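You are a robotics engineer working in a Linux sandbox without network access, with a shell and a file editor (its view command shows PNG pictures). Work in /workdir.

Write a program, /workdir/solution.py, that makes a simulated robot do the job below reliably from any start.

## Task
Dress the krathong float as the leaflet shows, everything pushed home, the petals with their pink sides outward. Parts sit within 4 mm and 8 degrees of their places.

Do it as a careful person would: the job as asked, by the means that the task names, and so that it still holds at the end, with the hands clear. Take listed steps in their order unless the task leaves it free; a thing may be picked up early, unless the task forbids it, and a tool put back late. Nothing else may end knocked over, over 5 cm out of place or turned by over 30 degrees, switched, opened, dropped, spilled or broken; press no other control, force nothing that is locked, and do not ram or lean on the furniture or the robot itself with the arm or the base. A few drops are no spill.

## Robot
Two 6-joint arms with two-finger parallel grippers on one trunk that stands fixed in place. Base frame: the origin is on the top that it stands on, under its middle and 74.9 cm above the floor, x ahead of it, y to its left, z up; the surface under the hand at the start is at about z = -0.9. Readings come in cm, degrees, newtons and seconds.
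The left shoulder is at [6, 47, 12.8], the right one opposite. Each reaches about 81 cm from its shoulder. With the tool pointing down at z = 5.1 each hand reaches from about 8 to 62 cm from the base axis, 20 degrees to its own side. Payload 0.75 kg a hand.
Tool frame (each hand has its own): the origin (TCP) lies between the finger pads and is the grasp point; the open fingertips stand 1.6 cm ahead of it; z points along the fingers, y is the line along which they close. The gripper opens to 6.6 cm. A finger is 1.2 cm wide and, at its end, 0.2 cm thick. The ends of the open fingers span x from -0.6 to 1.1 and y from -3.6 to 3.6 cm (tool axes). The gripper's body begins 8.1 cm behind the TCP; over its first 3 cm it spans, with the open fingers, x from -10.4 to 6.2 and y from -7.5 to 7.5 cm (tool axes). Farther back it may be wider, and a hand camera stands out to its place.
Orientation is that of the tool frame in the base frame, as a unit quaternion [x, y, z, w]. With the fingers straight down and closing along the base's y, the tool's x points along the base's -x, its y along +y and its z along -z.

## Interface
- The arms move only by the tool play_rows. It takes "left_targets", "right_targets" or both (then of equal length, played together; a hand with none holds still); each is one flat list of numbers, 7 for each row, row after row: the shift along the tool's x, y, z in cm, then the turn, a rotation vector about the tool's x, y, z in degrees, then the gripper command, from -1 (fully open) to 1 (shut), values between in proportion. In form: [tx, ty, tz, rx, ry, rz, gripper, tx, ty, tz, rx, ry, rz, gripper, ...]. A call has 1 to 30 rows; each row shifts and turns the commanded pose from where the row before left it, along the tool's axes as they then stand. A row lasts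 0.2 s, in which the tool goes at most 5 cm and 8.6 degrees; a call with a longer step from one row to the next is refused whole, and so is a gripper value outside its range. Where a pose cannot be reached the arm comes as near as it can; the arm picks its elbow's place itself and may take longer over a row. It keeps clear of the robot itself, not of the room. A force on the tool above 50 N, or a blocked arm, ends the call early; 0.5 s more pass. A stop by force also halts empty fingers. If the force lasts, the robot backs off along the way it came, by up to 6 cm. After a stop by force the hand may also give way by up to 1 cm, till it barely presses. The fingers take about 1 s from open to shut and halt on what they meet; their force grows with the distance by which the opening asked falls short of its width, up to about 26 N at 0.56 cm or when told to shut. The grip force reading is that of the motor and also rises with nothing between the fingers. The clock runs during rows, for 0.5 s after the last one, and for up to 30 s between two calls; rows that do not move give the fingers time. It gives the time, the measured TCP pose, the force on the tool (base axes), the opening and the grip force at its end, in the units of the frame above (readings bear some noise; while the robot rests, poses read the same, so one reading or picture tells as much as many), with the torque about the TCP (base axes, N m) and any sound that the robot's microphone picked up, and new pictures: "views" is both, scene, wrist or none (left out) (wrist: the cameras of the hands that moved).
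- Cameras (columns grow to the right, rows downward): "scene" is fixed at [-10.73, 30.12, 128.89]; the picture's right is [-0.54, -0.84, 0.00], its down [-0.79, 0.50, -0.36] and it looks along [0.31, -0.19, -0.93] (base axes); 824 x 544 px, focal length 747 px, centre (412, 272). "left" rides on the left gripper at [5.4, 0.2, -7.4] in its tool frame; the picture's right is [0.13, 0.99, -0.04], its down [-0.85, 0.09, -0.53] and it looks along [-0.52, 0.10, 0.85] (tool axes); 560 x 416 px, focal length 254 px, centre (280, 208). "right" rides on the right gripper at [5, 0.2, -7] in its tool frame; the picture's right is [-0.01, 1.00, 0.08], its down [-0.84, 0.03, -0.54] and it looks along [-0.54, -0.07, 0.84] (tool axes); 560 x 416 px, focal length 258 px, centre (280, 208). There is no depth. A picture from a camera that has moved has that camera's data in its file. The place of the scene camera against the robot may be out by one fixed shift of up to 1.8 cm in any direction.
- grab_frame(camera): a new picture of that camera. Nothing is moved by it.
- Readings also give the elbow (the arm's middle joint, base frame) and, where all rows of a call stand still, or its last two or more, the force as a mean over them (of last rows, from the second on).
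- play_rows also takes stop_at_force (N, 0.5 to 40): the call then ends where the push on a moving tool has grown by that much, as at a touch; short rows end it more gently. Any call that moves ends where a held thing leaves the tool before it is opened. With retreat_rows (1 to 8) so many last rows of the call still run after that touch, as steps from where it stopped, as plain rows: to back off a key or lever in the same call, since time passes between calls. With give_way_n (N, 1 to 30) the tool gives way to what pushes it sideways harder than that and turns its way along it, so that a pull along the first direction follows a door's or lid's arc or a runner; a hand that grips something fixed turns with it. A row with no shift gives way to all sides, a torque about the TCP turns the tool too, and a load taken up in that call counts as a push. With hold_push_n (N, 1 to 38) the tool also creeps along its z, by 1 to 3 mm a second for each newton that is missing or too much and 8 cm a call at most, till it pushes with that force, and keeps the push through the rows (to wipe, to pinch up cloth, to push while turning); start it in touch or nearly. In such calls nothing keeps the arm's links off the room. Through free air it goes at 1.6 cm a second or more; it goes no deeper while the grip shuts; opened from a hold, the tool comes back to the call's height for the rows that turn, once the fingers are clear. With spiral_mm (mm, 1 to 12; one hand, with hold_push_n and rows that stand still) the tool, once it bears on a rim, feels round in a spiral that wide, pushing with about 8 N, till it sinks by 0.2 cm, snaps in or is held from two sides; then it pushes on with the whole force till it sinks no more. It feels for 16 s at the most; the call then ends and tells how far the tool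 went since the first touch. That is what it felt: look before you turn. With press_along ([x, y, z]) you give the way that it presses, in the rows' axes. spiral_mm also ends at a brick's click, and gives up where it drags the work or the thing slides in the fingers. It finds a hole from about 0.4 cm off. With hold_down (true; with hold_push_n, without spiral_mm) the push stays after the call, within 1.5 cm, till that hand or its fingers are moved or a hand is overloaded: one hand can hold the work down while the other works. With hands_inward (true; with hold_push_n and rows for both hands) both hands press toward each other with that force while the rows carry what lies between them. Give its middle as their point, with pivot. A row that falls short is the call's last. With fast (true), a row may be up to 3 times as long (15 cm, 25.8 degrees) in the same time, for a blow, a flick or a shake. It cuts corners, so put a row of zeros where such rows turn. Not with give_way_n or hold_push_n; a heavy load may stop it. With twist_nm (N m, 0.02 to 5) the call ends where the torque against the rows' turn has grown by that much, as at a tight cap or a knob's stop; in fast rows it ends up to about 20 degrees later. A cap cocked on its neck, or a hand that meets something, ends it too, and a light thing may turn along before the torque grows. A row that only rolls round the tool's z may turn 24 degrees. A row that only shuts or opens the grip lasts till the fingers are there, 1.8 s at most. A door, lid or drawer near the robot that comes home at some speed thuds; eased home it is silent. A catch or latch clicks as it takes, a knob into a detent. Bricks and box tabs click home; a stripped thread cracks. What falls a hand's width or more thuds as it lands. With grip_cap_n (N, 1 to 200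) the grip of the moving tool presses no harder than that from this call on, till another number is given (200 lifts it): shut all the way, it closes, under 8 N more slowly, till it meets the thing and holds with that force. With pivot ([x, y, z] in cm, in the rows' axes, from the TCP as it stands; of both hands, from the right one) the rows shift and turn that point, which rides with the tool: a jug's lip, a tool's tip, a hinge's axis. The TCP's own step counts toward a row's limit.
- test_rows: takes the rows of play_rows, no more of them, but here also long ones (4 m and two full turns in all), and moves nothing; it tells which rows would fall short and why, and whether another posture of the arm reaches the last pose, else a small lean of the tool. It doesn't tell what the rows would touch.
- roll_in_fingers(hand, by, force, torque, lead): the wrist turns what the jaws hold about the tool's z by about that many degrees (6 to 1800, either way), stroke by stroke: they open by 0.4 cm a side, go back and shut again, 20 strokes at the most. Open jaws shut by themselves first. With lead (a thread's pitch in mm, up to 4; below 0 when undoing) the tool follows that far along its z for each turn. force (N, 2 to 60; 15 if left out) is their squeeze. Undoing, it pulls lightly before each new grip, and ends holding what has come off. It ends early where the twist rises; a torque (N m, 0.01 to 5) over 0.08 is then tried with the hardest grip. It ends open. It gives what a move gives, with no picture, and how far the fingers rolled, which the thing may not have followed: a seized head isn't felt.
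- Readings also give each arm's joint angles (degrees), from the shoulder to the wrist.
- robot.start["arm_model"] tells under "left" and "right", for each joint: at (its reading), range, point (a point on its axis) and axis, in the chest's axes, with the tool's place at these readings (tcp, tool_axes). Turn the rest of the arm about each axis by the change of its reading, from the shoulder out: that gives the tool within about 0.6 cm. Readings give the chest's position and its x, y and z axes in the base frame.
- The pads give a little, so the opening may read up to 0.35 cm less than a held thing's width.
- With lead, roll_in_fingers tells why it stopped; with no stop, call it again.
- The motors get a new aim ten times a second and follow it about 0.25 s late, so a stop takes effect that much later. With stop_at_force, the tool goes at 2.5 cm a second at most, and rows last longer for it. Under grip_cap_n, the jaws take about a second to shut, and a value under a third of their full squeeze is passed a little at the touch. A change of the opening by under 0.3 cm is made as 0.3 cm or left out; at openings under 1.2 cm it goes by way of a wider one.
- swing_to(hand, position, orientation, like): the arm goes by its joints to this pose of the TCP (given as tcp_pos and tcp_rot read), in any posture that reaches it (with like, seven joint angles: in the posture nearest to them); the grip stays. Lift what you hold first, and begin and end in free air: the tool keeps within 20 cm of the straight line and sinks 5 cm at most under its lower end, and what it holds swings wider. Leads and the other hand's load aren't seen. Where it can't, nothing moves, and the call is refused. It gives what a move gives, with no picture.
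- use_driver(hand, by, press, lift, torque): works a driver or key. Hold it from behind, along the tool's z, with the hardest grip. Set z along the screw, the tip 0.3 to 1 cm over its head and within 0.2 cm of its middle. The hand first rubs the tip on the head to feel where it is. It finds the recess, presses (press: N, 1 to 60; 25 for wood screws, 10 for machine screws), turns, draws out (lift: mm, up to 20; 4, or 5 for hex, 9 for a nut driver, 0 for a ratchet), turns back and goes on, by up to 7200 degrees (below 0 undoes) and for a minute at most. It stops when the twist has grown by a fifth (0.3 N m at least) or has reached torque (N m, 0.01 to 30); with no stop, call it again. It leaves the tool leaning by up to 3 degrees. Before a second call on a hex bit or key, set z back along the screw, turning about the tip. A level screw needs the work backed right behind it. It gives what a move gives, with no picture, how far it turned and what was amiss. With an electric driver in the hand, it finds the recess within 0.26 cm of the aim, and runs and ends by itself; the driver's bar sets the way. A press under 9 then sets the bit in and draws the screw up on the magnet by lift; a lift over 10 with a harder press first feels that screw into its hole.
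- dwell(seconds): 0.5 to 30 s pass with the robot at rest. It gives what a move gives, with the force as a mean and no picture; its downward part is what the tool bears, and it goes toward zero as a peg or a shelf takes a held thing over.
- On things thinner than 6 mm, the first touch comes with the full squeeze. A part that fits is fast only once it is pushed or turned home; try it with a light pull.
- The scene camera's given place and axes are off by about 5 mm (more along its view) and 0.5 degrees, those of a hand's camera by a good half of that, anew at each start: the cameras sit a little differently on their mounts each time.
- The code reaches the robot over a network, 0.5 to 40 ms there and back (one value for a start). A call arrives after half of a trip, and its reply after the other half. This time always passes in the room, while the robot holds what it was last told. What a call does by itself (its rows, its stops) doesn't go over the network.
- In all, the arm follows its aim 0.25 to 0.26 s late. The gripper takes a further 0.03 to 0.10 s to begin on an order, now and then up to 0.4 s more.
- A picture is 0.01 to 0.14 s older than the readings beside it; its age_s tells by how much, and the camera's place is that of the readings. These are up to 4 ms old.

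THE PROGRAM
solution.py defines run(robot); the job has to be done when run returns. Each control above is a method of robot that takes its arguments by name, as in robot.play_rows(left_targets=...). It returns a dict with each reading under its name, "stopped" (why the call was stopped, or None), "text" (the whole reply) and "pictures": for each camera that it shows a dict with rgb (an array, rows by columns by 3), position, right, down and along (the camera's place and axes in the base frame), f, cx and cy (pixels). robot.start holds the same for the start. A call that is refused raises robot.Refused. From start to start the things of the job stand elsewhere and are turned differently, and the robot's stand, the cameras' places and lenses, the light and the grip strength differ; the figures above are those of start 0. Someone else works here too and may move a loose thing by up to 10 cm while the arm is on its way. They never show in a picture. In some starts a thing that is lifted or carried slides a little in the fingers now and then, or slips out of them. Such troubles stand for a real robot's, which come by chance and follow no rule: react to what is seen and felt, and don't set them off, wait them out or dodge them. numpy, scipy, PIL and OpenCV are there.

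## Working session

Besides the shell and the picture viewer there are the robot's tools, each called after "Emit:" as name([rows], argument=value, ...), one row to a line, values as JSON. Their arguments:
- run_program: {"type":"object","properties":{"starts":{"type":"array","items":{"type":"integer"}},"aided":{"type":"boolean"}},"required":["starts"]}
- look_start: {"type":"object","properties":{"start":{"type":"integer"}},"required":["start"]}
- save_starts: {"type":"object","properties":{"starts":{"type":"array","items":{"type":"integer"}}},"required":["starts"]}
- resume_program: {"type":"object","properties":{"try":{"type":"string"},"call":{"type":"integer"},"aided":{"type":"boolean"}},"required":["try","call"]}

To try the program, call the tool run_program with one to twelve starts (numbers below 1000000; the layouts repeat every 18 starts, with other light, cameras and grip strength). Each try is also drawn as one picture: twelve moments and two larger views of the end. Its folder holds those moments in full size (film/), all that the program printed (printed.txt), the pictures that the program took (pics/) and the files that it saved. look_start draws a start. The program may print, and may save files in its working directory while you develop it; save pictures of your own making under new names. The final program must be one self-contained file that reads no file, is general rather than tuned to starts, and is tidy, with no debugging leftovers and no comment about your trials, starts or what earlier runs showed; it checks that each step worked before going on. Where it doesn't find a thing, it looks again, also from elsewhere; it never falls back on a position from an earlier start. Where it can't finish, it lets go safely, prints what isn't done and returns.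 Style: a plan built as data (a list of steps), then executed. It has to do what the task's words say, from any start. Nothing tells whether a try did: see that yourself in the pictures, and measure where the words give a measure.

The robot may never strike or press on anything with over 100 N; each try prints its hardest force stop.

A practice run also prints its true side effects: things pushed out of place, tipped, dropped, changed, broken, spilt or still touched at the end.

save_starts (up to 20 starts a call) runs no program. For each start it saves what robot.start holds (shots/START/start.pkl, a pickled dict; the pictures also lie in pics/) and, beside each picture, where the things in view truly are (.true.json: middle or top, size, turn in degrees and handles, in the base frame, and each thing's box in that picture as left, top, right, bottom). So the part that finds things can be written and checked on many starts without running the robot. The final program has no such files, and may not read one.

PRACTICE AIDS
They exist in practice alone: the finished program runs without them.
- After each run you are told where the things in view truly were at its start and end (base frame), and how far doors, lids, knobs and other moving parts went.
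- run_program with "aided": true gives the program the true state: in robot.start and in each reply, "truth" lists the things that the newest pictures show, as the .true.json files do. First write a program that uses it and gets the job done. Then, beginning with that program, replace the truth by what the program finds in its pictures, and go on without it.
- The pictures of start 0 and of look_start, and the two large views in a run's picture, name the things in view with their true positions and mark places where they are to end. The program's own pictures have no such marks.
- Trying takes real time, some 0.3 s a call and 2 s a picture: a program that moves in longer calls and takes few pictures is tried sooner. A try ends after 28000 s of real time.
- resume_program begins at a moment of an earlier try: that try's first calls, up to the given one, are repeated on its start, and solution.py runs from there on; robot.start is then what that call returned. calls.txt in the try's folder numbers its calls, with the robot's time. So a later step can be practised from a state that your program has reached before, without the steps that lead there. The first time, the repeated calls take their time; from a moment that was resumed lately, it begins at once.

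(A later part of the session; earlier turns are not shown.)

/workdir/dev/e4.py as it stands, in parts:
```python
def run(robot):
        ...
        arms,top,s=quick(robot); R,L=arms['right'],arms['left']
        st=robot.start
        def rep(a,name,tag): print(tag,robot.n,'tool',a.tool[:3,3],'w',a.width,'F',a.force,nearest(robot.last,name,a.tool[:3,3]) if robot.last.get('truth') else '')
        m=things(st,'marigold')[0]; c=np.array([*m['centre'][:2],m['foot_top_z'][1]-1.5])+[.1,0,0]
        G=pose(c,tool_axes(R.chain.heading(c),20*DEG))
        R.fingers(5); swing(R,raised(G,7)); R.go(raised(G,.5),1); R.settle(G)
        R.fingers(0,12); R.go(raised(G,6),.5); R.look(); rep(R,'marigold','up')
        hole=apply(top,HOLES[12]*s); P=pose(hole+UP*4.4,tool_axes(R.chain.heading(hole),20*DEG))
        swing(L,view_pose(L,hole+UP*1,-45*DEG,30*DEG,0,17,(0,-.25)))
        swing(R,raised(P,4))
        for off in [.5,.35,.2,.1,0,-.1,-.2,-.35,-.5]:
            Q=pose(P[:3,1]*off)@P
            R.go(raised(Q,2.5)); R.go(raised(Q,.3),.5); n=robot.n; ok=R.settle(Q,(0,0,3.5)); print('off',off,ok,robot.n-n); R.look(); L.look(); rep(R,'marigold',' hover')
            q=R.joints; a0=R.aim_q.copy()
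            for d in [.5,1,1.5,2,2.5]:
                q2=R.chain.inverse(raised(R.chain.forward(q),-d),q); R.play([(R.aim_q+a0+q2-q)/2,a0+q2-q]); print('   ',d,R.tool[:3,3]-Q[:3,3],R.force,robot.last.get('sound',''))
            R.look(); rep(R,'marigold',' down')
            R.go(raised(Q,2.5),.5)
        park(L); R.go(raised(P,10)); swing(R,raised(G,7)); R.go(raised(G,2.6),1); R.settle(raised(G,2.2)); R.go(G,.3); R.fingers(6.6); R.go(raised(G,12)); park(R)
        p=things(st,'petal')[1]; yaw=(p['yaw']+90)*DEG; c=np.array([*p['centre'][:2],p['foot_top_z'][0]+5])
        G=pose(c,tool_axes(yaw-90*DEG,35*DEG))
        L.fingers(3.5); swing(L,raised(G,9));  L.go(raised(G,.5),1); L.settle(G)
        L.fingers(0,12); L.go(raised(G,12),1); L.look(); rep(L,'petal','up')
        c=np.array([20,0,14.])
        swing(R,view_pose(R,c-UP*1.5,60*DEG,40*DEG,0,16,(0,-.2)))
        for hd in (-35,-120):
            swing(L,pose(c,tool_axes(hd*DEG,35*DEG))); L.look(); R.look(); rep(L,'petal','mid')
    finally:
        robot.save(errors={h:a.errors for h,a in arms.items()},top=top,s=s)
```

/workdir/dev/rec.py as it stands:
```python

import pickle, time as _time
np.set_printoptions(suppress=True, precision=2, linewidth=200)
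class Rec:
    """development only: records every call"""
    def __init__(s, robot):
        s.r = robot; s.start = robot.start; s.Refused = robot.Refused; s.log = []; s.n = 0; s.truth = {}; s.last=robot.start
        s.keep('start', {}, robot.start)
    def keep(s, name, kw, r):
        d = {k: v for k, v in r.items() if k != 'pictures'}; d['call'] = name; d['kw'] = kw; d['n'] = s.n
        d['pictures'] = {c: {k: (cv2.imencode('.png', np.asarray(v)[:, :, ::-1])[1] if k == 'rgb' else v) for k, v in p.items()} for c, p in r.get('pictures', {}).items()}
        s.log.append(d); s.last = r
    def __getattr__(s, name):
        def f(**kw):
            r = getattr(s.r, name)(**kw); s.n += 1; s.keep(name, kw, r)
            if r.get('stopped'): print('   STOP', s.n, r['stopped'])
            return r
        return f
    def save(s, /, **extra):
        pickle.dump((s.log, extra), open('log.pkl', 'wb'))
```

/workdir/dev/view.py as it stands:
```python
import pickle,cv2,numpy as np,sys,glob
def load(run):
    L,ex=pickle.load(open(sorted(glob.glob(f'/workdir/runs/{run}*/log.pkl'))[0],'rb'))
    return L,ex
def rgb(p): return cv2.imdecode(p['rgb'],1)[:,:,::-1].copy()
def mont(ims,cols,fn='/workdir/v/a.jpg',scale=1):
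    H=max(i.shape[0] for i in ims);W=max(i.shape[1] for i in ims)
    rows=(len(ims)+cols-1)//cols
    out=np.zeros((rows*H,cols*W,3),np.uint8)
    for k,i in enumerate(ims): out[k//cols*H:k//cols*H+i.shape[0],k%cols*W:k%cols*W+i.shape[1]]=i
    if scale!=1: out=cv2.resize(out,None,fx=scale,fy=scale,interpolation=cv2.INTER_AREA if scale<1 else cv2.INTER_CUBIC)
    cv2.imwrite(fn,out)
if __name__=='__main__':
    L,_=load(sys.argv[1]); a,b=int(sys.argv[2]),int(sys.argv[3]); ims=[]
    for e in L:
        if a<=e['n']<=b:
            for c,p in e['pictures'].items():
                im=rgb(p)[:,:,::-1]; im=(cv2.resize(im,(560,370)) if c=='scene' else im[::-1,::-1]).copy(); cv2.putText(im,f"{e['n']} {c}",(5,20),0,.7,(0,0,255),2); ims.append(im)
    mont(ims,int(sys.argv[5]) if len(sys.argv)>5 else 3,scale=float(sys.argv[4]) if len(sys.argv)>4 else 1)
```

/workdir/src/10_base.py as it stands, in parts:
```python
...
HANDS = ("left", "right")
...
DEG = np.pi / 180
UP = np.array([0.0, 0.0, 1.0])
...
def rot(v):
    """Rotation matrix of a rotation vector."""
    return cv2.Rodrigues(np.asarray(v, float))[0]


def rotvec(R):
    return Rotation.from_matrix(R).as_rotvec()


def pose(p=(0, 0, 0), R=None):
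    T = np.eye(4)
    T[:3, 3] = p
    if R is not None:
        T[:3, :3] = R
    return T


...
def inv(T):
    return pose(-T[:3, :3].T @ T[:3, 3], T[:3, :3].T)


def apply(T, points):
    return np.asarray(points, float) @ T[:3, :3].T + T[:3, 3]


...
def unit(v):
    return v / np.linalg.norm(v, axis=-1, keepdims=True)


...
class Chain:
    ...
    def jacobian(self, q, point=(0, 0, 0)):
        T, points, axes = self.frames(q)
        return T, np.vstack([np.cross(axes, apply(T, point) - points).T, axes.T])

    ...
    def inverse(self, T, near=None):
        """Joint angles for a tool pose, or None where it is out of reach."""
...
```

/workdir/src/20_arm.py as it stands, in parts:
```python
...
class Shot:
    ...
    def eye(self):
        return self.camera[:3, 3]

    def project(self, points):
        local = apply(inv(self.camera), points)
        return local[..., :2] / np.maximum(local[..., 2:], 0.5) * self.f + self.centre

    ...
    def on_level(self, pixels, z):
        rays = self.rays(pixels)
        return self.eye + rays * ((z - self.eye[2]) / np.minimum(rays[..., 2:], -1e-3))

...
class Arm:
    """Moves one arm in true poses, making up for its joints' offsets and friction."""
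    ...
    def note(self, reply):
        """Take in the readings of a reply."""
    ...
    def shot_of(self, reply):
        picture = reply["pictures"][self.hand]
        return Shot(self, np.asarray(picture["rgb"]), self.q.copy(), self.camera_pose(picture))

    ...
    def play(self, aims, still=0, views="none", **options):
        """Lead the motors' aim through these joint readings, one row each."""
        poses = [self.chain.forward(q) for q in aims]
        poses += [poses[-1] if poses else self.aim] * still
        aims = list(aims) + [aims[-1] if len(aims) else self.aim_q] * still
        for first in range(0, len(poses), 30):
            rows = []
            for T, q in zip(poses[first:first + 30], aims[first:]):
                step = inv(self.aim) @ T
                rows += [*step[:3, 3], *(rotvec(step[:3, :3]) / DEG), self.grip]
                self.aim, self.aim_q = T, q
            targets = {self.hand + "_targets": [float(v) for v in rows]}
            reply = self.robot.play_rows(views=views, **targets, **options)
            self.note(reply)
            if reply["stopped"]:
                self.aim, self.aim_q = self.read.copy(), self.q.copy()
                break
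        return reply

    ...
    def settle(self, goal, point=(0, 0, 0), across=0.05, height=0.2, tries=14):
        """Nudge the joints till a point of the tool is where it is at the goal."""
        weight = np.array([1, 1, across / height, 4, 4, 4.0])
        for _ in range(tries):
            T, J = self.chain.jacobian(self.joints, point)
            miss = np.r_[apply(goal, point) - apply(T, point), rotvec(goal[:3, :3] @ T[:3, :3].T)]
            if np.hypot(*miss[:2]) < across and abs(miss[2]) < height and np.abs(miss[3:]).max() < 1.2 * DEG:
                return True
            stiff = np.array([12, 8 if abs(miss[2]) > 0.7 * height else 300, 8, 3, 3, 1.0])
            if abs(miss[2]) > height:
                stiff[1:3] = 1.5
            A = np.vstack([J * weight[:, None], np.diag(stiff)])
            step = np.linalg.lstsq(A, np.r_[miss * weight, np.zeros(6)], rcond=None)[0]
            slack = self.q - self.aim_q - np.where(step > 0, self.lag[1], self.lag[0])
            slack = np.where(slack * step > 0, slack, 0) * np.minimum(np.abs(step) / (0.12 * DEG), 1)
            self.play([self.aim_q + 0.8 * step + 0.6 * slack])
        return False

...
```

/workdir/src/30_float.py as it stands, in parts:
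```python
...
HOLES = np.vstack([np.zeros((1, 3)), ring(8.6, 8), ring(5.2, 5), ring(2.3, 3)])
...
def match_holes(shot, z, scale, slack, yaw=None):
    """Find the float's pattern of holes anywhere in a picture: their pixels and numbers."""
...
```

View /workdir/runs/007_start0/film.png

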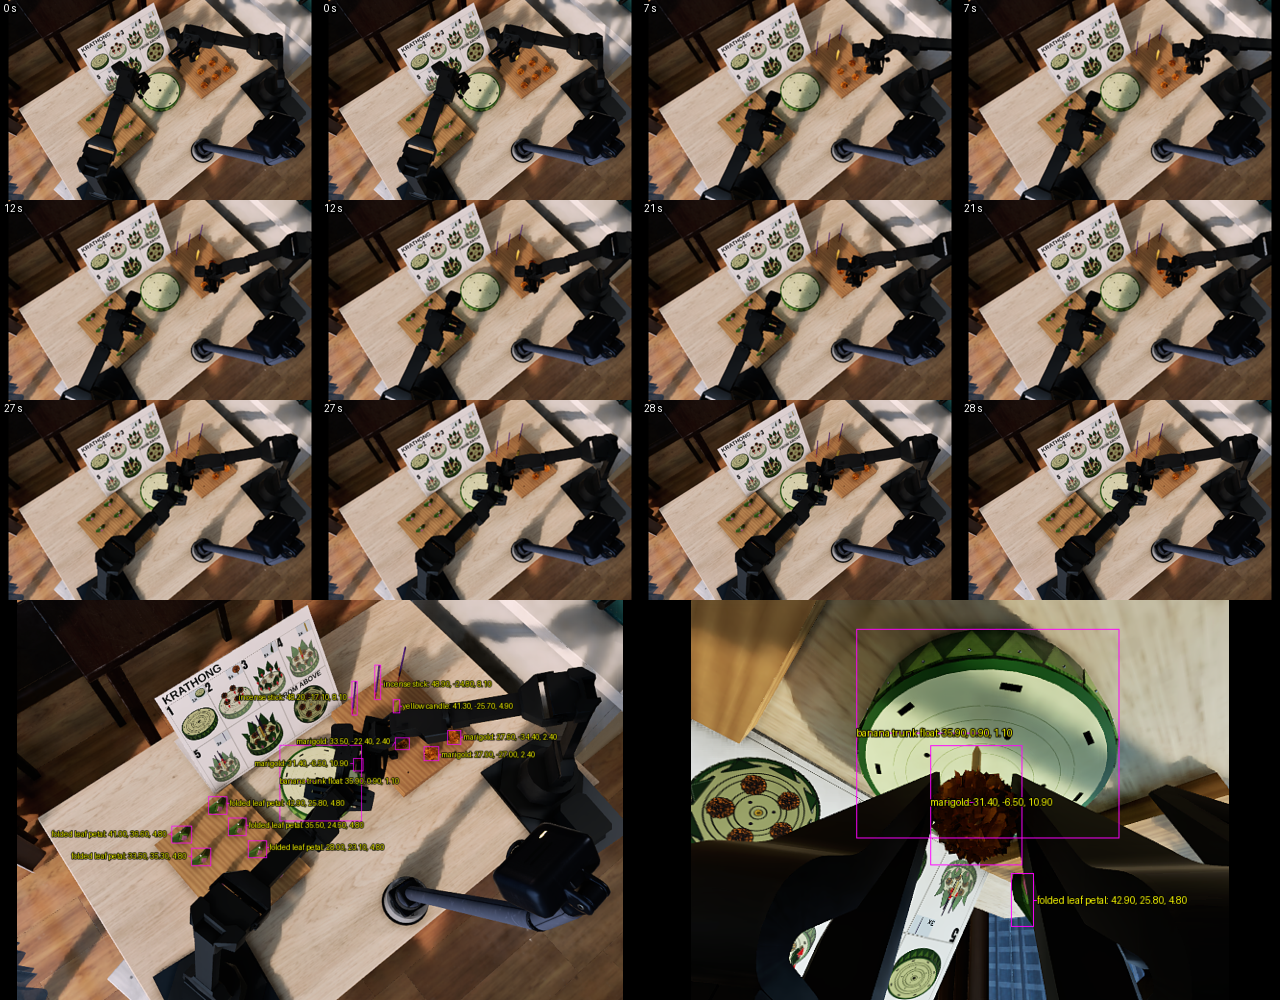

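```bash
cd /workdir; python3 - <<'E'
import re
p='src/20_arm.py'; s=open(p).read()
s=s.replace('''            if reply["stopped"]:
''','''            if reply["stopped"] or "out of reach" in reply["text"]:
''')
s=s.replace("self.play([self.aim_q + 0.8 * step + 0.6 * slack])","self.play([self.aim_q + np.clip(0.8 * step + 0.6 * slack, -1.5 * DEG, 1.5 * DEG)])")
open(p,'w').write(s)
p='dev/rec.py'; s=open(p).read()
s=s.replace("            return r\n","""            for l in r['text'].split('\\n'):
                if not l.startswith(('time:','left_','right_','chest ','right joints','left joints','taken','every row')): print('   NOTE',s.n,l[:200])
            return r
""")
open(p,'w').write(s)
E
sed -i 's/view_pose(L,hole+UP\*1,-45\*DEG,30\*DEG,0,17,(0,-.25))/view_pose(L,hole+UP*1,-55*DEG,35*DEG,0,22,(0,-.25))/; s/60\*DEG,40\*DEG,0,16/60*DEG,40*DEG,0,21/' dev/e4.py
cat src/10_base.py src/20_arm.py src/30_float.py dev/rec.py dev/common.py dev/e4.py > solution.py
```

```text
(no output)
```

Emit:
run_program(starts=[0], aided=true)

```text
start 0: the program ran to its end; ended at 227 s after 177 calls; force stops 0; side effects: krathong petal1 is still touched; picture: runs/008_start0/film.png
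truly, at the start (base frame, cm): banana trunk float middle [35.9, 0.9, 1.1], turned -88.0 degrees; marigold middle [26.1, -19.3, 2.4], turned -30.0 degrees; marigold middle [26.8, -26.7, 2.4], turned -40.0 degrees; marigold middle [27.4, -34.2, 2.4], turned 15.0 degrees; marigold middle [33.4, -22.2, 2.4], turned -160.0 degrees; marigold middle [34.1, -30.1, 2.4], turned -44.0 degrees; folded leaf petal middle [18.6, 32.6, 4.8], turned -80.0 degrees; folded leaf petal middle [20.6, 21.8, 4.8], turned -80.0 degrees; folded leaf petal middle [26.1, 33.9, 4.8], turned -80.0 degrees; folded leaf petal middle [28.0, 23.1, 4.8], turned -80.0 degrees; folded leaf petal middle [33.5, 35.3, 4.8], turned -80.0 degrees; folded leaf petal middle [35.5, 24.5, 4.8], turned -80.0 degrees; folded leaf petal middle [41.0, 36.6, 4.8], turned -80.0 degrees; folded leaf petal middle [42.9, 25.8, 4.8], turned -80.0 degrees; yellow candle middle [41.2, -25.5, 4.9], turned -156.0 degrees; incense stick middle [48.0, -17.0, 8.1], turned -85.0 degrees
truly, at the end (base frame, cm): banana trunk float middle [35.9, 0.9, 1.1], turned -88.0 degrees; marigold middle [25.6, -19.6, 3.0], turned -21.0 degrees; marigold middle [25.4, -25.9, 2.4], turned -41.0 degrees; marigold middle [26.0, -33.3, 2.4], turned 15.0 degrees; marigold middle [32.0, -21.3, 2.4], turned -160.0 degrees; marigold middle [32.7, -29.3, 2.4], turned -44.0 degrees; folded leaf petal middle [18.6, 32.7, 4.8], turned -80.0 degrees; folded leaf petal middle [20.2, -0.3, 14.3], turned -120.0 degrees; folded leaf petal middle [26.1, 34.0, 4.8], turned -80.0 degrees; folded leaf petal middle [28.0, 23.2, 4.8], turned -80.0 degrees; folded leaf petal middle [33.5, 35.3, 4.8], turned -80.0 degrees; folded leaf petal middle [35.4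, 24.5, 4.8], turned -80.0 degrees; folded leaf petal middle [41.0, 36.6, 4.8], turned -80.0 degrees; folded leaf petal middle [42.9, 25.8, 4.8], turned -80.0 degrees; yellow candle middle [39.8, -24.7, 4.9], turned -156.0 degrees; incense stick middle [46.8, -16.1, 8.1], turned -85.0 degrees
'foot_top_z': [1.7, 7.8]}
off -0.1 True 4
 hover 87 tool [32.07 -2.08  7.33] w 2.66 F [-0.6 -0.3 -5. ] {'centre': [31.8, -2.6, 6.8], 'yaw': -26.0, 'tilt': 53, 'foot_top_z': [3.7, 9.8]}
    0.5 [0.08 0.19 0.01] [ 3.7  7.2 -0.2] 
    1 [ 0.16  0.3  -0.01] [2.7 7.  1.2] 
    1.5 [ 0.23  0.32 -0.18] [3.4 4.8 1.8] 
    2 [ 0.25  0.3  -0.37] [2.  3.8 2.5] 
    2.5 [ 0.32  0.44 -0.34] [1.7 1.5 3.6] 
 down 93 tool [32.35 -1.71  7.  ] w 2.66 F [0.9 1.8 3.3] {'centre': [32.1, -2.2, 6.4], 'yaw': -26.0, 'tilt': 51, 'foot_top_z': [3.3, 9.4]}
off -0.2 True 2
 hover 100 tool [32.13 -2.14  7.41] w 2.66 F [-0.6 -1.4  2.4] {'centre': [31.9, -2.6, 6.8], 'yaw': -26.0, 'tilt': 53, 'foot_top_z': [3.8, 9.8]}
    0.5 [ 0.04  0.12 -0.28] [1.  1.4 3.5] 
    1 [-0.02  0.13 -0.79] [2.3 0.2 3.2] 
    1.5 [-0.07  0.11 -1.25] [1.9 0.3 2.8] 
    2 [-0.05  0.11 -1.87] [-0.8 -0.8  2.7] 
    2.5 [ 0.    0.24 -2.11] [0.7 2.1 5.1] 
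 down 106 tool [32.15 -1.93  5.28] w 2.66 F [2.  1.9 5.2] {'centre': [31.9, -2.4, 4.7], 'yaw': -26.0, 'tilt': 54, 'foot_top_z': [1.7, 7.7]}
off -0.35 True 9
 hover 120 tool [32.29 -2.22  7.54] w 2.66 F [2.8 7.4 0.6] {'centre': [32.0, -2.7, 7.0], 'yaw': -26.0, 'tilt': 55, 'foot_top_z': [4.0, 10.0]}
    0.5 [ 0.03 -0.02 -0.08] [2.4 7.2 1.7] 
    1 [ 0.09 -0.01 -0.23] [2.2 4.9 2.1] 
    1.5 [ 0.12  0.02 -0.37] [1.9 3.  2.5] 
    2 [ 0.16  0.02 -0.54] [2.3 2.2 4.1] 
    2.5 [ 0.19  0.04 -1.08] [-0.2  1.2  2.7] 
 down 126 tool [32.47 -2.2   6.31] w 2.66 F [1.7 1.4 3.8] {'centre': [32.2, -2.7, 5.7], 'yaw': -26.0, 'tilt': 53, 'foot_top_z': [2.7, 8.7]}
off -0.5 True 11
 hover 142 tool [32.44 -2.29  7.48] w 2.66 F [ 4.3  7.6 -2.7] {'centre': [32.2, -2.8, 6.9], 'yaw': -27.0, 'tilt': 55, 'foot_top_z': [4.0, 9.9]}
    0.5 [0.04 0.05 0.02] [ 5.4  9.3 -0.5] 
    1 [ 0.03  0.01 -0.21] [3.7 7.3 1. ] 
    1.5 [ 0.06  0.1  -0.27] [3.4 4.5 2. ] 
    2 [ 0.12  0.16 -0.36] [2.2 3.9 3.3] 
    2.5 [ 0.13  0.21 -0.44] [1.7 2.1 4.1] 
 down 148 tool [32.52 -2.13  6.89] w 2.66 F [1.3 2.  4. ] {'centre': [32.3, -2.6, 6.3], 'yaw': -26.0, 'tilt': 53, 'foot_top_z': [3.3, 9.3]}
up 170 tool [20.51 21.95 17.09] w 0.79 F [ 1.4 -1.4 -6.5] {'centre': [20.4, 21.8, 17.3], 'yaw': -80.0, 'tilt': 1, 'foot_top_z': [12.2, 22.4]}
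mid 174 tool [20.05 -0.02 13.96] w 0.79 F [ 0.2  9.7 -1.4] {'centre': [20.0, 0.2, 14.1], 'yaw': -35.0, 'tilt': 1, 'foot_top_z': [9.0, 19.3]}
mid 177 tool [20.1  -0.08 14.12] w 0.79 F [-3.3  4.5 -0.1] {'centre': [20.2, -0.3, 14.3], 'yaw': -120.0, 'tilt': 0, 'foot_top_z': [9.2, 19.4]}
```

```bash
cd /workdir; head -62 runs/008_start0/printed.txt | cut -c1-150
```

```text
up 12 tool [ 26.46 -19.45   9.92] w 2.77 F [ 1.3  0.2 -5.2] {'centre': [26.6, -19.5, 8.7], 'yaw': -30.0, 'tilt': 2, 'foot_top_z': [6.0, 11.5]}
off 0.5 True 2
 hover 20 tool [31.57 -1.82  7.22] w 2.77 F [-1.2  0.1  1.8] {'centre': [31.5, -1.9, 6.0], 'yaw': -24.0, 'tilt': 1, 'foot_top_z': [3.3, 8.7]}
    0.5 [-0.01 -0.   -0.27] [0.4 1.7 3.7] 
    1 [ 0.06  0.08 -0.41] [0.6 1.  8.4] 
    1.5 [ 0.1   0.2  -0.42] [ 0.  -1.   9.5] 
    2 [ 0.23  0.39 -0.46] [ 0.7  2.  14.1] 
    2.5 [ 0.31  0.57 -0.51] [ 2.2  3.9 15.1] 
 down 26 tool [31.86 -1.22  6.9 ] w 2.77 F [ 3.2  4.1 15.4] {'centre': [31.8, -1.4, 5.7], 'yaw': -24.0, 'tilt': 10, 'foot_top_z': [2.8, 8.6]}
off 0.35 True 3
 hover 34 tool [31.7  -1.87  7.38] w 2.77 F [-1.3 -2.2  1.8] {'centre': [31.6, -2.0, 6.2], 'yaw': -24.0, 'tilt': 7, 'foot_top_z': [3.3, 9.0]}
    0.5 [ 0.1   0.18 -0.19] [1.8 2.2 3.9] 
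    1 [ 0.11  0.23 -0.5 ] [0.6 2.  6.4] 
    1.5 [ 0.18  0.36 -0.56] [1.  0.3 9. ] 
    2 [ 0.28  0.53 -0.61] [ 1.4  2.6 10.8] 
    2.5 [ 0.31  0.73 -0.8 ] [ 3.6  4.8 12.9] 
 down 40 tool [31.98 -1.16  6.6 ] w 2.66 F [ 1.3  4.4 12.4] {'centre': [31.9, -1.4, 5.6], 'yaw': -23.0, 'tilt': 19, 'foot_top_z': [2.5, 8.7]}
off 0.2 True 1
 hover 46 tool [31.83 -1.96  7.44] w 2.66 F [-1.7 -1.7  2.4] {'centre': [31.7, -2.3, 6.4], 'yaw': -23.0, 'tilt': 21, 'foot_top_z': [3.3, 9.5]}
    0.5 [ 0.1   0.14 -0.31] [-0.1  2.2  3.8] 
    1 [ 0.08  0.09 -0.8 ] [0.3 2.  3.3] 
    1.5 [ 0.15  0.23 -0.89] [0.6 0.8 7.3] 
    2 [ 0.25  0.39 -0.98] [0.2 3.2 9. ] 
    2.5 [ 0.38  0.56 -1.15] [ 1.2  4.8 11. ] 
 down 52 tool [32.18 -1.4   6.24] w 2.66 F [ 2.6  3.7 11.1] {'centre': [32.0, -1.8, 5.4], 'yaw': -25.0, 'tilt': 32, 'foot_top_z': [2.2, 8.5]}
off 0.1 True 2
 hover 59 tool [31.92 -2.02  7.27] w 2.66 F [0.1 0.  2.6] {'centre': [31.8, -2.4, 6.4], 'yaw': -24.0, 'tilt': 34, 'foot_top_z': [3.2, 9.6]}
    0.5 [ 0.08  0.02 -0.47] [0.1 0.6 3.8] 
    1 [ 0.09 -0.01 -0.94] [1.7 1.  4. ] 
    1.5 [ 0.07  0.   -1.29] [-1. -2.  5.] 
    2 [ 0.17  0.18 -1.42] [0.2 1.5 7.4] 
    2.5 [ 0.27  0.37 -1.67] [3.  4.2 8.4] 
 down 65 tool [32.16 -1.66  5.72] w 2.66 F [2.8 3.8 8. ] {'centre': [31.9, -2.1, 5.0], 'yaw': -25.0, 'tilt': 45, 'foot_top_z': [1.9, 8.1]}
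off 0 True 2
 hover 72 tool [32.   -2.07  7.42] w 2.66 F [-0.8  1.7  3.7] {'centre': [31.8, -2.5, 6.7], 'yaw': -25.0, 'tilt': 46, 'foot_top_z': [3.6, 9.8]}
    0.5 [-0.01 -0.01 -0.48] [0.4 0.8 3.7] 
    1 [-0.04 -0.04 -0.94] [0.  0.2 4. ] 
    1.5 [ 0.    0.01 -1.42] [0.6 0.5 4.3] 
    2 [ 0.01 -0.02 -1.77] [0.4 0.6 5.9] 
    2.5 [ 0.1   0.11 -2.  ] [1.6 1.  5.4] 
 down 78 tool [32.07 -1.95  5.4 ] w 2.66 F [0.3 0.1 4.9] {'centre': [31.8, -2.4, 4.8], 'yaw': -26.0, 'tilt': 52, 'foot_top_z': [1.7, 7.8]}
off -0.1 True 4
 hover 87 tool [32.07 -2.08  7.33] w 2.66 F [-0.6 -0.3 -5. ] {'centre': [31.8, -2.6, 6.8], 'yaw': -26.0, 'tilt': 53, 'foot_top_z': [3.7, 9.8]}
    0.5 [0.08 0.19 0.01] [ 3.7  7.2 -0.2] 
    1 [ 0.16  0.3  -0.01] [2.7 7.  1.2] 
    1.5 [ 0.23  0.32 -0.18] [3.4 4.8 1.8] 
    2 [ 0.25  0.3  -0.37] [2.  3.8 2.5] 
    2.5 [ 0.32  0.44 -0.34] [1.7 1.5 3.6] 
 down 93 tool [32.35 -1.71  7.  ] w 2.66 F [0.9 1.8 3.3] {'centre': [32.1, -2.2, 6.4], 'yaw': -26.0, 'tilt': 51, 'foot_top_z': [3.3, 9.4]}
off -0.2 True 2
 hover 100 tool [32.13 -2.14  7.41] w 2.66 F [-0.6 -1.4  2.4] {'centre': [31.9, -2.6, 6.8], 'yaw': -26.0, 'tilt': 53, 'foot_top_z': [3.8, 9.8]}
    0.5 [ 0.04  0.12 -0.28] [1.  1.4 3.5] 
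    1 [-0.02  0.13 -0.79] [2.3 0.2 3.2] 
    1.5 [-0.07  0.11 -1.25] [1.9 0.3 2.8] 
    2 [-0.05  0.11 -1.87] [-0.8 -0.8  2.7] 
    2.5 [ 0.    0.24 -2.11] [0.7 2.1 5.1] 
 down 106 tool [32.15 -1.93  5.28] w 2.66 F [2.  1.9 5.2] {'centre': [31.9, -2.4, 4.7], 'yaw': -26.0, 'tilt': 54, 'foot_top_z': [1.7, 7.7]}
off -0.35 True 9
 hover 120 tool [32.29 -2.22  7.54] w 2.66 F [2.8 7.4 0.6] {'centre': [32.0, -2.7, 7.0], 'yaw': -26.0, 'tilt': 55, 'foot_top_z': [4.0, 10.0]}
    0.5 [ 0.03 -0.02 -0.08] [2.4 7.2 1.7] 
    1 [ 0.09 -0.01 -0.23] [2.2 4.9 2.1] 
    1.5 [ 0.12  0.02 -0.37] [1.9 3.  2.5] 
```

```bash
cd /workdir
ls -l --time-style=full-iso runs/005_start0 runs/005_start14 runs/008_start0 | awk '{print $7,$9}' | tr '\n' ';'; python3 - <<'E'
import sys; sys.path.insert(0,'dev')
from view import *
L,_=load('008')
def crop(n,c,x,y,w=140,h=140,z=4):
    im=rgb(L[n]['pictures'][c])[::-1,::-1,::-1]; return cv2.resize(im[y-h//2:y+h//2,x-w//2:x+w//2],None,fx=z,fy=z,interpolation=cv2.INTER_CUBIC)
mont([crop(19,'right',270,250),crop(20,'left',280,250),crop(26,'right',270,250),crop(174,'right',280,250),crop(177,'right',280,250),crop(173,'left',290,240,280,280,2)],3)
E
```

```text
 ; ;00:00:00.000000000 calls.txt;21:21:56.247823296 film;00:00:00.000000000 film.png;21:21:44.975822885 log.pkl;21:21:40.723139211 pics;21:16:56.358471700 printed.txt;21:16:55.787040054 solution.py; ; ; ;00:00:00.000000000 calls.txt;21:22:10.943823834 film;00:00:00.000000000 film.png;21:21:48.247823004 log.pkl;21:21:43.286589928 pics;21:17:03.286182957 printed.txt;21:17:02.993347975 solution.py; ; ; ;00:00:00.000000000 calls.txt;21:53:27.019892403 film;00:00:00.000000000 film.png;21:52:55.923891266 log.pkl;21:52:55.898945891 pics;21:52:55.911891266 printed.txt;21:46:28.030360460 solution.py;
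```

View /workdir/v/a.jpg

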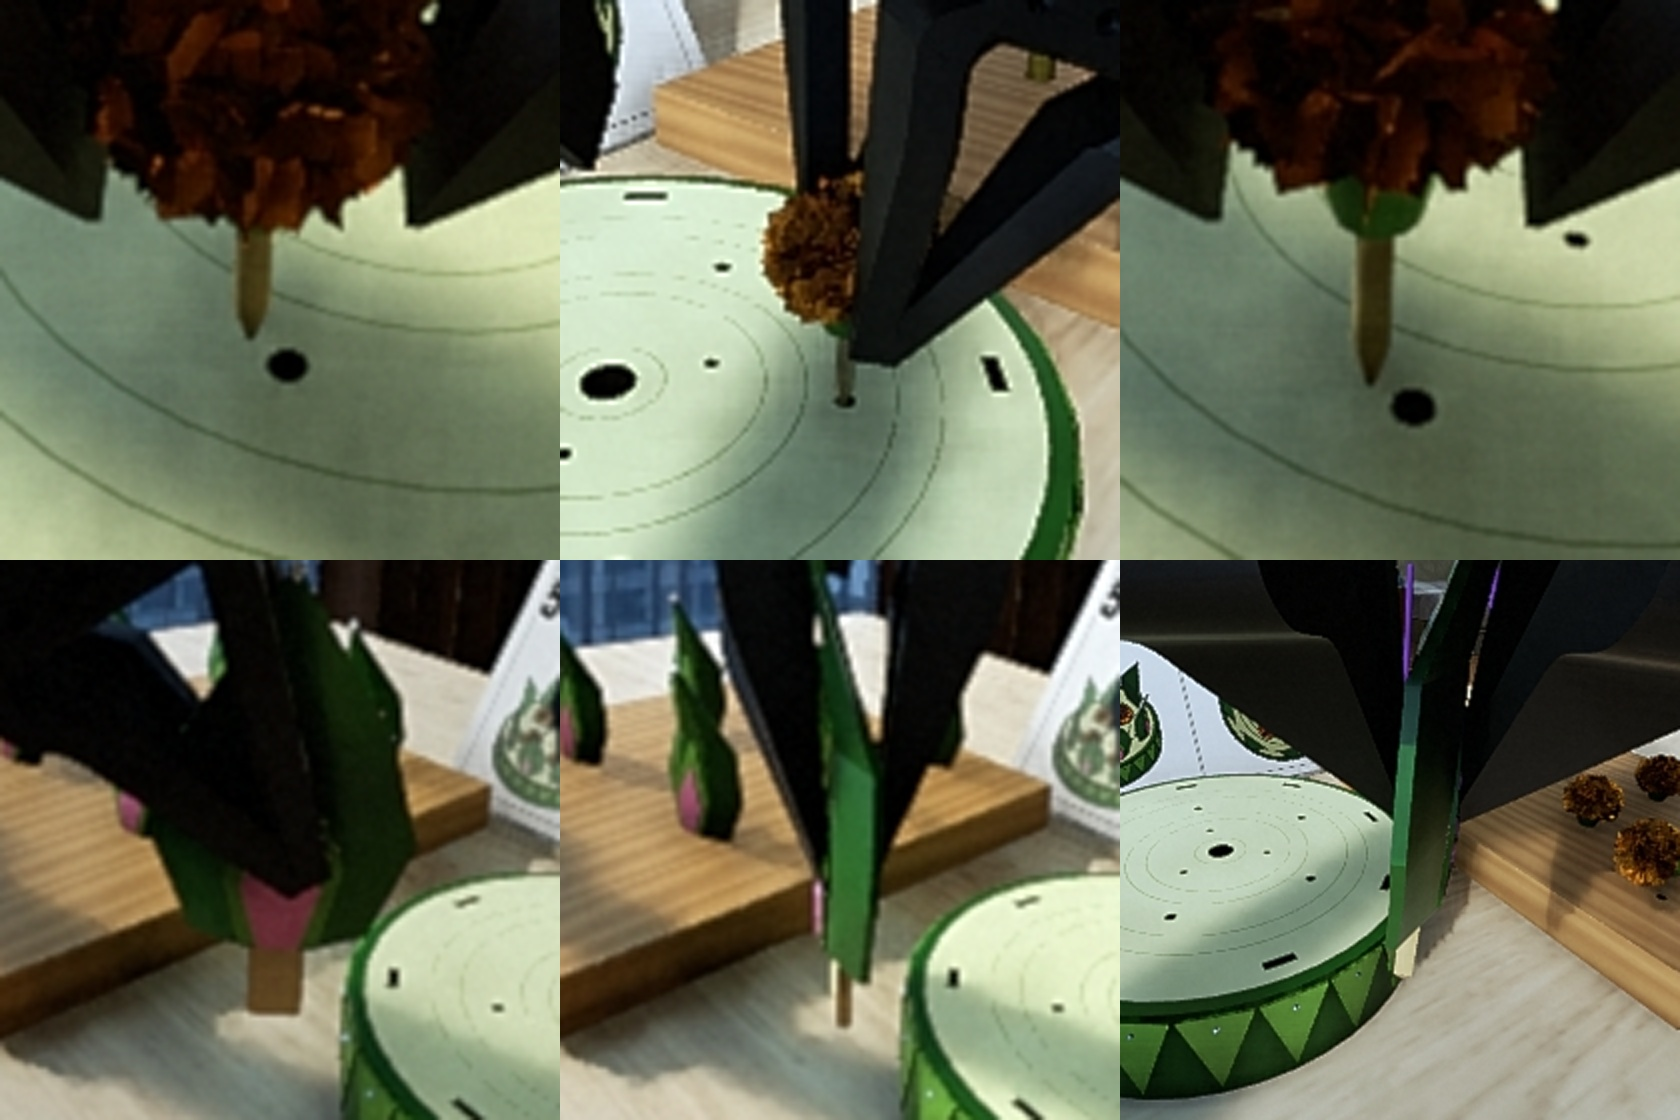

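```bash
cd /workdir; cat > dev/off.py <<'E'
import sys,glob; sys.path.insert(0,'/workdir/dev')
from view import *
for _f in sorted(glob.glob('/workdir/src/*.py')): exec(compile(open(_f).read(),_f,'exec'))
np.set_printoptions(suppress=True, precision=2, linewidth=200)
class Fake:
    def __init__(s,start): s.start=start
def dec(e):
    e=dict(e); e['pictures']={c:dict(p,rgb=rgb(p)) for c,p in e['pictures'].items()}; return e
class Log:
    def __init__(s,run):
        s.L,s.ex=load(run); s.arms={h:Arm(Fake(dec(s.L[0])),h) for h in HANDS}
        for h in HANDS: s.arms[h].errors=s.ex['errors'][h]
        aim={h:s.arms[h].aim.copy() for h in HANDS}
        for e in s.L:
            for h in HANDS:
                for r in np.array(e['kw'].get(h+'_targets',[])).reshape(-1,7): aim[h]=aim[h]@pose(r[:3],rot(r[3:6]*DEG))
            e['aim']=dict(aim)
    def arm(s,n,h): a=s.arms[h]; a.note(s.L[n]); return a
    def shot(s,n,h=None):
        h=h or [c for c in s.L[n]['pictures'] if c!='scene'][0]; return s.arm(n,h).shot_of(dec(s.L[n]))
E
cat > dev/a6.py <<'E'
from off import *
g=Log('008')
for n in list(range(15,29))+list(range(35,40)):
    if 'right_targets' not in g.L[n]['kw']: continue
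    a=g.arm(n,'right'); qa=a.chain.inverse(g.L[n]['aim']['right'],a.q); J=a.chain.jacobian(a.q)[1]
    print(n,a.q/DEG,'e',(a.q-qa)/DEG,a.force,'tau',J[:3].T[:5]@a.force/100,g.L[n]['right_wrist_torque'])
print(J[2])
E
cd dev; python3 a6.py
```

```text
15 [63.25 22.13 86.86 -6.86 50.67  6.69] e [-0.12 -0.83 -0.37  0.2   0.5  -0.18] [0.7 1.6 2.6] tau [ 0.08 -1.41 -1.41 -0.04 -0.51] [-0.17, 0.17, -0.05]
16 [63.37 24.01 88.92 -7.66 46.61  6.92] e [ 0.16 -0.39 -0.46 -0.59  0.32  0.54] [0.8 2.3 3.3] tau [ 0.21 -1.85 -1.88 -0.03 -0.68] [-0.17, 0.1, -0.07]
17 [63.37 24.02 89.07 -7.41 46.37  7.09] e [ 0.16 -0.38 -0.31 -0.6  -0.35  0.11] [1.3 2.3 2.4] tau [-0.02 -1.4  -1.63 -0.08 -0.66] [0.02, -0.1, 0.05]
18 [63.35 24.05 89.17 -7.42 46.37  7.11] e [ 0.15 -0.34 -0.01 -0.72 -0.51  0.29] [-0.8 -0.7  1.5] tau [ 0.19 -0.73 -0.22  0.04  0.07] [0.12, -0.09, 0.07]
19 [63.35 24.05 89.17 -7.42 46.37  7.11] e [ 0.15 -0.34 -0.01 -0.72 -0.51  0.29] [-1.2  0.1  1.8] tau [ 0.58 -0.92 -0.49  0.13 -0.06] [0.08, -0.14, 0.07]
21 [63.38 24.03 89.41 -7.43 46.03  7.36] e [ 0.18 -0.75 -0.18 -0.72 -0.06  0.53] [0.4 1.7 3.7] tau [ 0.24 -2.03 -1.8  -0.02 -0.58] [-0.2, 0.12, -0.03]
22 [63.35 24.12 89.67 -7.43 45.27  7.57] e [ 0.15 -1.05 -0.32 -0.7  -0.03  0.72] [0.6 1.  8.4] tau [-0.02 -4.46 -3.27 -0.16 -0.81] [-0.22, 0.22, -0.06]
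23 [63.37 24.12 89.79 -7.41 44.69  7.19] e [ 0.18 -1.45 -0.58 -0.67  0.18  0.32] [ 0.  -1.   9.5] tau [-0.25 -4.93 -3.03 -0.21 -0.51] [-0.22, 0.03, -0.01]
24 [63.35 24.27 89.8  -7.42 43.9   7.18] e [ 0.15 -1.72 -0.94 -0.67  0.17  0.29] [ 0.7  2.  14.1] tau [ 0.18 -7.55 -5.57 -0.21 -1.43] [-0.22, 0.06, -0.06]
25 [63.37 24.34 89.97 -7.42 43.    7.22] e [ 0.17 -2.08 -1.12 -0.66  0.04  0.32] [ 2.2  3.9 15.1] tau [-0.04 -8.25 -6.67 -0.3  -1.97] [-0.14, 0.18, -0.03]
26 [63.36 24.35 89.95 -7.39 42.95  7.29] e [ 0.17 -2.07 -1.13 -0.63 -0.01  0.39] [ 3.2  4.1 15.4] tau [-0.45 -8.44 -6.97 -0.42 -2.09] [-0.19, 0.11, -0.01]
27 [63.27 22.01 87.15 -6.85 50.2   6.75] e [ 0.22  1.44  0.63 -0.62 -0.38  0.57] [ 0.1  0.4 -5.5] tau [0.05 2.86 1.83 0.11 0.31] [0.23, -0.04, 0.03]
28 [63.26 22.01 87.07 -6.8  50.28  6.78] e [ 0.45  1.17  0.77 -0.65 -0.47  1.01] [ 0.6  1.8 -5.2] tau [0.18 2.66 1.31 0.12 0.01] [0.06, 0.01, 0.02]
35 [62.94 24.09 89.27 -6.49 45.59  6.42] e [ 0.08 -0.76 -0.31 -0.41  0.1   0.45] [1.8 2.2 3.9] tau [-0.27 -2.2  -2.2  -0.16 -0.78] [-0.21, 0.17, -0.1]
36 [62.99 24.3  89.63 -6.58 44.8   6.42] e [ 0.13 -0.95 -0.36 -0.5   0.09  0.45] [0.6 2.  6.4] tau [ 0.23 -3.48 -2.85 -0.06 -0.85] [-0.23, 0.24, -0.04]
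37 [63.02 24.31 89.92 -6.71 43.84  6.59] e [ 0.16 -1.34 -0.45 -0.63 -0.07  0.62] [1.  0.3 9. ] tau [-0.39 -4.78 -3.36 -0.24 -0.78] [-0.22, 0.21, -0.05]
38 [63.03 24.37 90.11 -6.71 42.92  6.69] e [ 0.16 -1.69 -0.64 -0.63 -0.21  0.73] [ 1.4  2.6 10.8] tau [ 0.01 -5.88 -4.69 -0.19 -1.36] [-0.19, 0.17, -0.08]
39 [63.1  24.54 90.4  -6.72 41.78  6.2 ] e [ 0.24 -1.95 -0.7  -0.64 -0.57  0.24] [ 3.6  4.8 12.9] tau [-0.46 -7.2  -6.36 -0.36 -2.07] [-0.2, 0.11, -0.07]
[  0.   -53.02 -35.15  -1.41  -7.8   -0.  ]
```

```bash
cd /workdir; cat > src/50_peg.py <<'E'

# ---------------------------------------------------------------- the held part

GRAIN = 0.02


def sample(shot, points):
    """The picture's colours where these points (rows by columns by 3) show."""
    pixels = shot.project(points).astype(np.float32)
    return cv2.remap(shot.rgb.astype(np.float32), pixels[..., 0], pixels[..., 1], cv2.INTER_LINEAR)


def find_peg(shot, part, width, length, point, span=0.7):
    """Find the lower end of a part that is expected at a pose.

    Gives the tip and a point farther up its middle, on the plane through the
    expected axis that faces the camera, and how well the outline matched.
    """
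    tip, axis = part[:3, 3], part[:3, 2]
    side = unit(np.cross(axis, shot.eye - tip))
    u = np.arange(-span - 1.5 * width - 0.3, span + 1.5 * width + 0.3, GRAIN)
    v = np.arange(-span - 0.4, length + span, GRAIN)
    colour = np.log(sample(shot, tip + u[None, :, None] * side + v[:, None, None] * axis) + 12)
    r, g, b = np.moveaxis(colour, 2, 0)
    looks = np.dstack([2.0 * (r - g) + 0.6 * (g - b), 0.5 * (r + g)])
    looks -= np.median(looks, axis=1, keepdims=True)
    warm = np.maximum(looks[..., 0], 0)
    strength = warm + np.minimum(0.6 * np.abs(looks[..., 1]), 1.5 * warm)
    tu, tv = np.meshgrid(np.arange(-0.5 * width - 0.3, 0.5 * width + 0.301, GRAIN), np.arange(-0.3, length, GRAIN))
    best = None
    for level in (0.2, 0.45, 1.0):
        image = np.minimum(strength / level, 1).astype(np.float32)
        for tilt in np.arange(-14, 15, 2) * DEG:
            across, along = tu * np.cos(tilt) - tv * np.sin(tilt), tu * np.sin(tilt) + tv * np.cos(tilt)
            half = 0.5 * width * np.minimum((along + 0.1) / (point + 0.1), 1)
            shape = np.clip(np.minimum(half - np.abs(across), along) / 0.08 + 0.7, 0, 1).astype(np.float32)
            _, score, _, (i, j) = cv2.minMaxLoc(cv2.matchTemplate(image, shape, cv2.TM_CCOEFF_NORMED))
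            if best is None or score > best[0]:
                best = score, u[i] - tu[0, 0], v[j] - tv[0, 0], tilt, image
    score, across, along, tilt, image = best
    found = tip + across * side + along * axis
    return found, found + length * (np.sin(tilt) * side + np.cos(tilt) * axis), score, image


def fit_hold(hold, views):
    """The part's pose in the hand, from (shot, tool pose, tip, upper point) of each view."""
    def moved(x):
        return pose(x[:3], rot(x[3:])) @ hold

    def misses(x):
        out = list(x / [0.3, 0.2, 0.3, 3 * DEG, 6 * DEG, 3 * DEG])
        for shot, tool, tip, upper in views:
            part = tool @ moved(x)
            side = unit(np.cross(part[:3, 2], shot.eye - tip))
            rise = np.cross(unit(shot.eye - tip), side)
            higher = apply(part, UP * np.linalg.norm(upper - tip))
            out += [(part[:3, 3] - tip) @ side / 0.03, (part[:3, 3] - tip) @ rise / 0.08, (higher - upper) @ side / 0.04]
        return out

    fit = least_squares(misses, np.zeros(6))
    return moved(fit.x), fit.fun

E
cat >> src/20_arm.py <<'E'
    def press(self, goal, point, force, stride=0.25, slack=0.04):
        """Go straight down to the goal, pressing with no more than the force; gives the way left."""
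        stiffness = np.array([5, 5, 5, 1.5, 1.5, 1.5]) / DEG * 100
        target, load, gained, last = apply(goal, point), 0.0, stride, None
        for _ in range(50):
            T, J = self.chain.jacobian(self.joints, point)
            miss = target - apply(T, point)
            if last is not None:
                gained = miss[2] - last
            last = miss[2]
            more = 8.0 * (stride - gained)
            load += more
            print('     press', miss, round(load,1), self.force, round(self.width,2))
            if miss[2] > 0 or load > force:
                break
            aside = miss[:2] * max(0.0, 1 - slack / (np.hypot(*miss[:2]) + 1e-6))
            wish = np.r_[0.8 * aside, -gained, 6 * rotvec(goal[:3, :3] @ T[:3, :3].T)]
            A = np.vstack([J[:3], 20 * J[3:], 0.5 * np.eye(6)])
            step = np.linalg.lstsq(A, np.r_[wish, np.zeros(6)], rcond=None)[0]
            self.play([self.aim_q + step - J[2] * more / stiffness])
        return -miss[2]

E
cat > dev/a7.py <<'E'
from off import *
g=Log('008'); top=g.ex['top']; s=g.ex['s']; ims=[]
for n in (19,33,45):
    a=g.arm(n,'right'); T=a.tool; part=pose(T[:3,3]-UP*3.8); V=[]
    for sh in (g.shot(n),g.shot(n+1)):
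        px,ho=match_holes(sh,top[2,3],s,.3); d=sh.on_level(px,top[2,3])-apply(top,HOLES[ho]*s); print(' float',len(ho),d.mean(0),d.std(0))
        tip,up,sc,im=find_peg(sh,part,.35,1.2,.4); print(n,tip,up-tip,sc); V.append((sh,T,tip,up)); ims.append(np.dstack([(im[::-1]*255).astype(np.uint8)]*3))
    h,f=fit_hold(inv(T)@part,V); P=T@h; print(P[:3,3]-apply(top,HOLES[12]*s),P[:3,2],f)
mont(ims,6,scale=1.5)
E
cd dev; python3 a7.py
```

```text
 float 6 [-0.01  0.04  0.  ] [0.01 0.01 0.  ]
19 [31.59 -1.83  3.54] [0.  0.  1.2] 0.9704577922821045
 float 14 [ 0.07 -0.04  0.  ] [0.03 0.01 0.  ]
19 [31.73 -1.68  3.32] [0.  0.  1.2] 0.9562634229660034
[-0.27  0.41  0.33] [-0.01 -0.01  1.  ] [-0.46 -0.15  0.48  0.03 -0.08 -0.01  0.06  0.32  0.   -0.01 -0.16  0.24]
 float 5 [0.02 0.05 0.  ] [0.03 0.02 0.  ]
33 [31.71 -1.88  3.28] [0.  0.  1.2] 0.9558367729187012
 float 14 [ 0.07 -0.03 -0.  ] [0.03 0.01 0.  ]
33 [31.51 -2.03  3.52] [0.1  0.08 1.19] 0.8600018620491028
[-0.4  -0.02  0.51] [0.05 0.07 1.  ] [-0.13 -0.11  0.33 -0.1   0.8   0.04 -0.18 -0.56 -0.02 -0.44  0.59  0.36]
 float 5 [-0.02  0.04  0.  ] [0.01 0.01 0.  ]
45 [31.99 -2.06  2.84] [-0.04  0.02  1.2 ] 0.8862041234970093
 float 15 [ 0.05 -0.03 -0.  ] [0.02 0.01 0.  ]
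45 [31.24 -2.46  4.06] [0.03 0.03 1.2 ] 0.6503145694732666
[-0.46 -0.73  0.82] [0.01 0.07 1.  ] [ 1.73 -0.24 -1.24  0.44  0.67 -0.17 -0.42 -1.17 -0.03 -0.08  0.87 -0.74]
```

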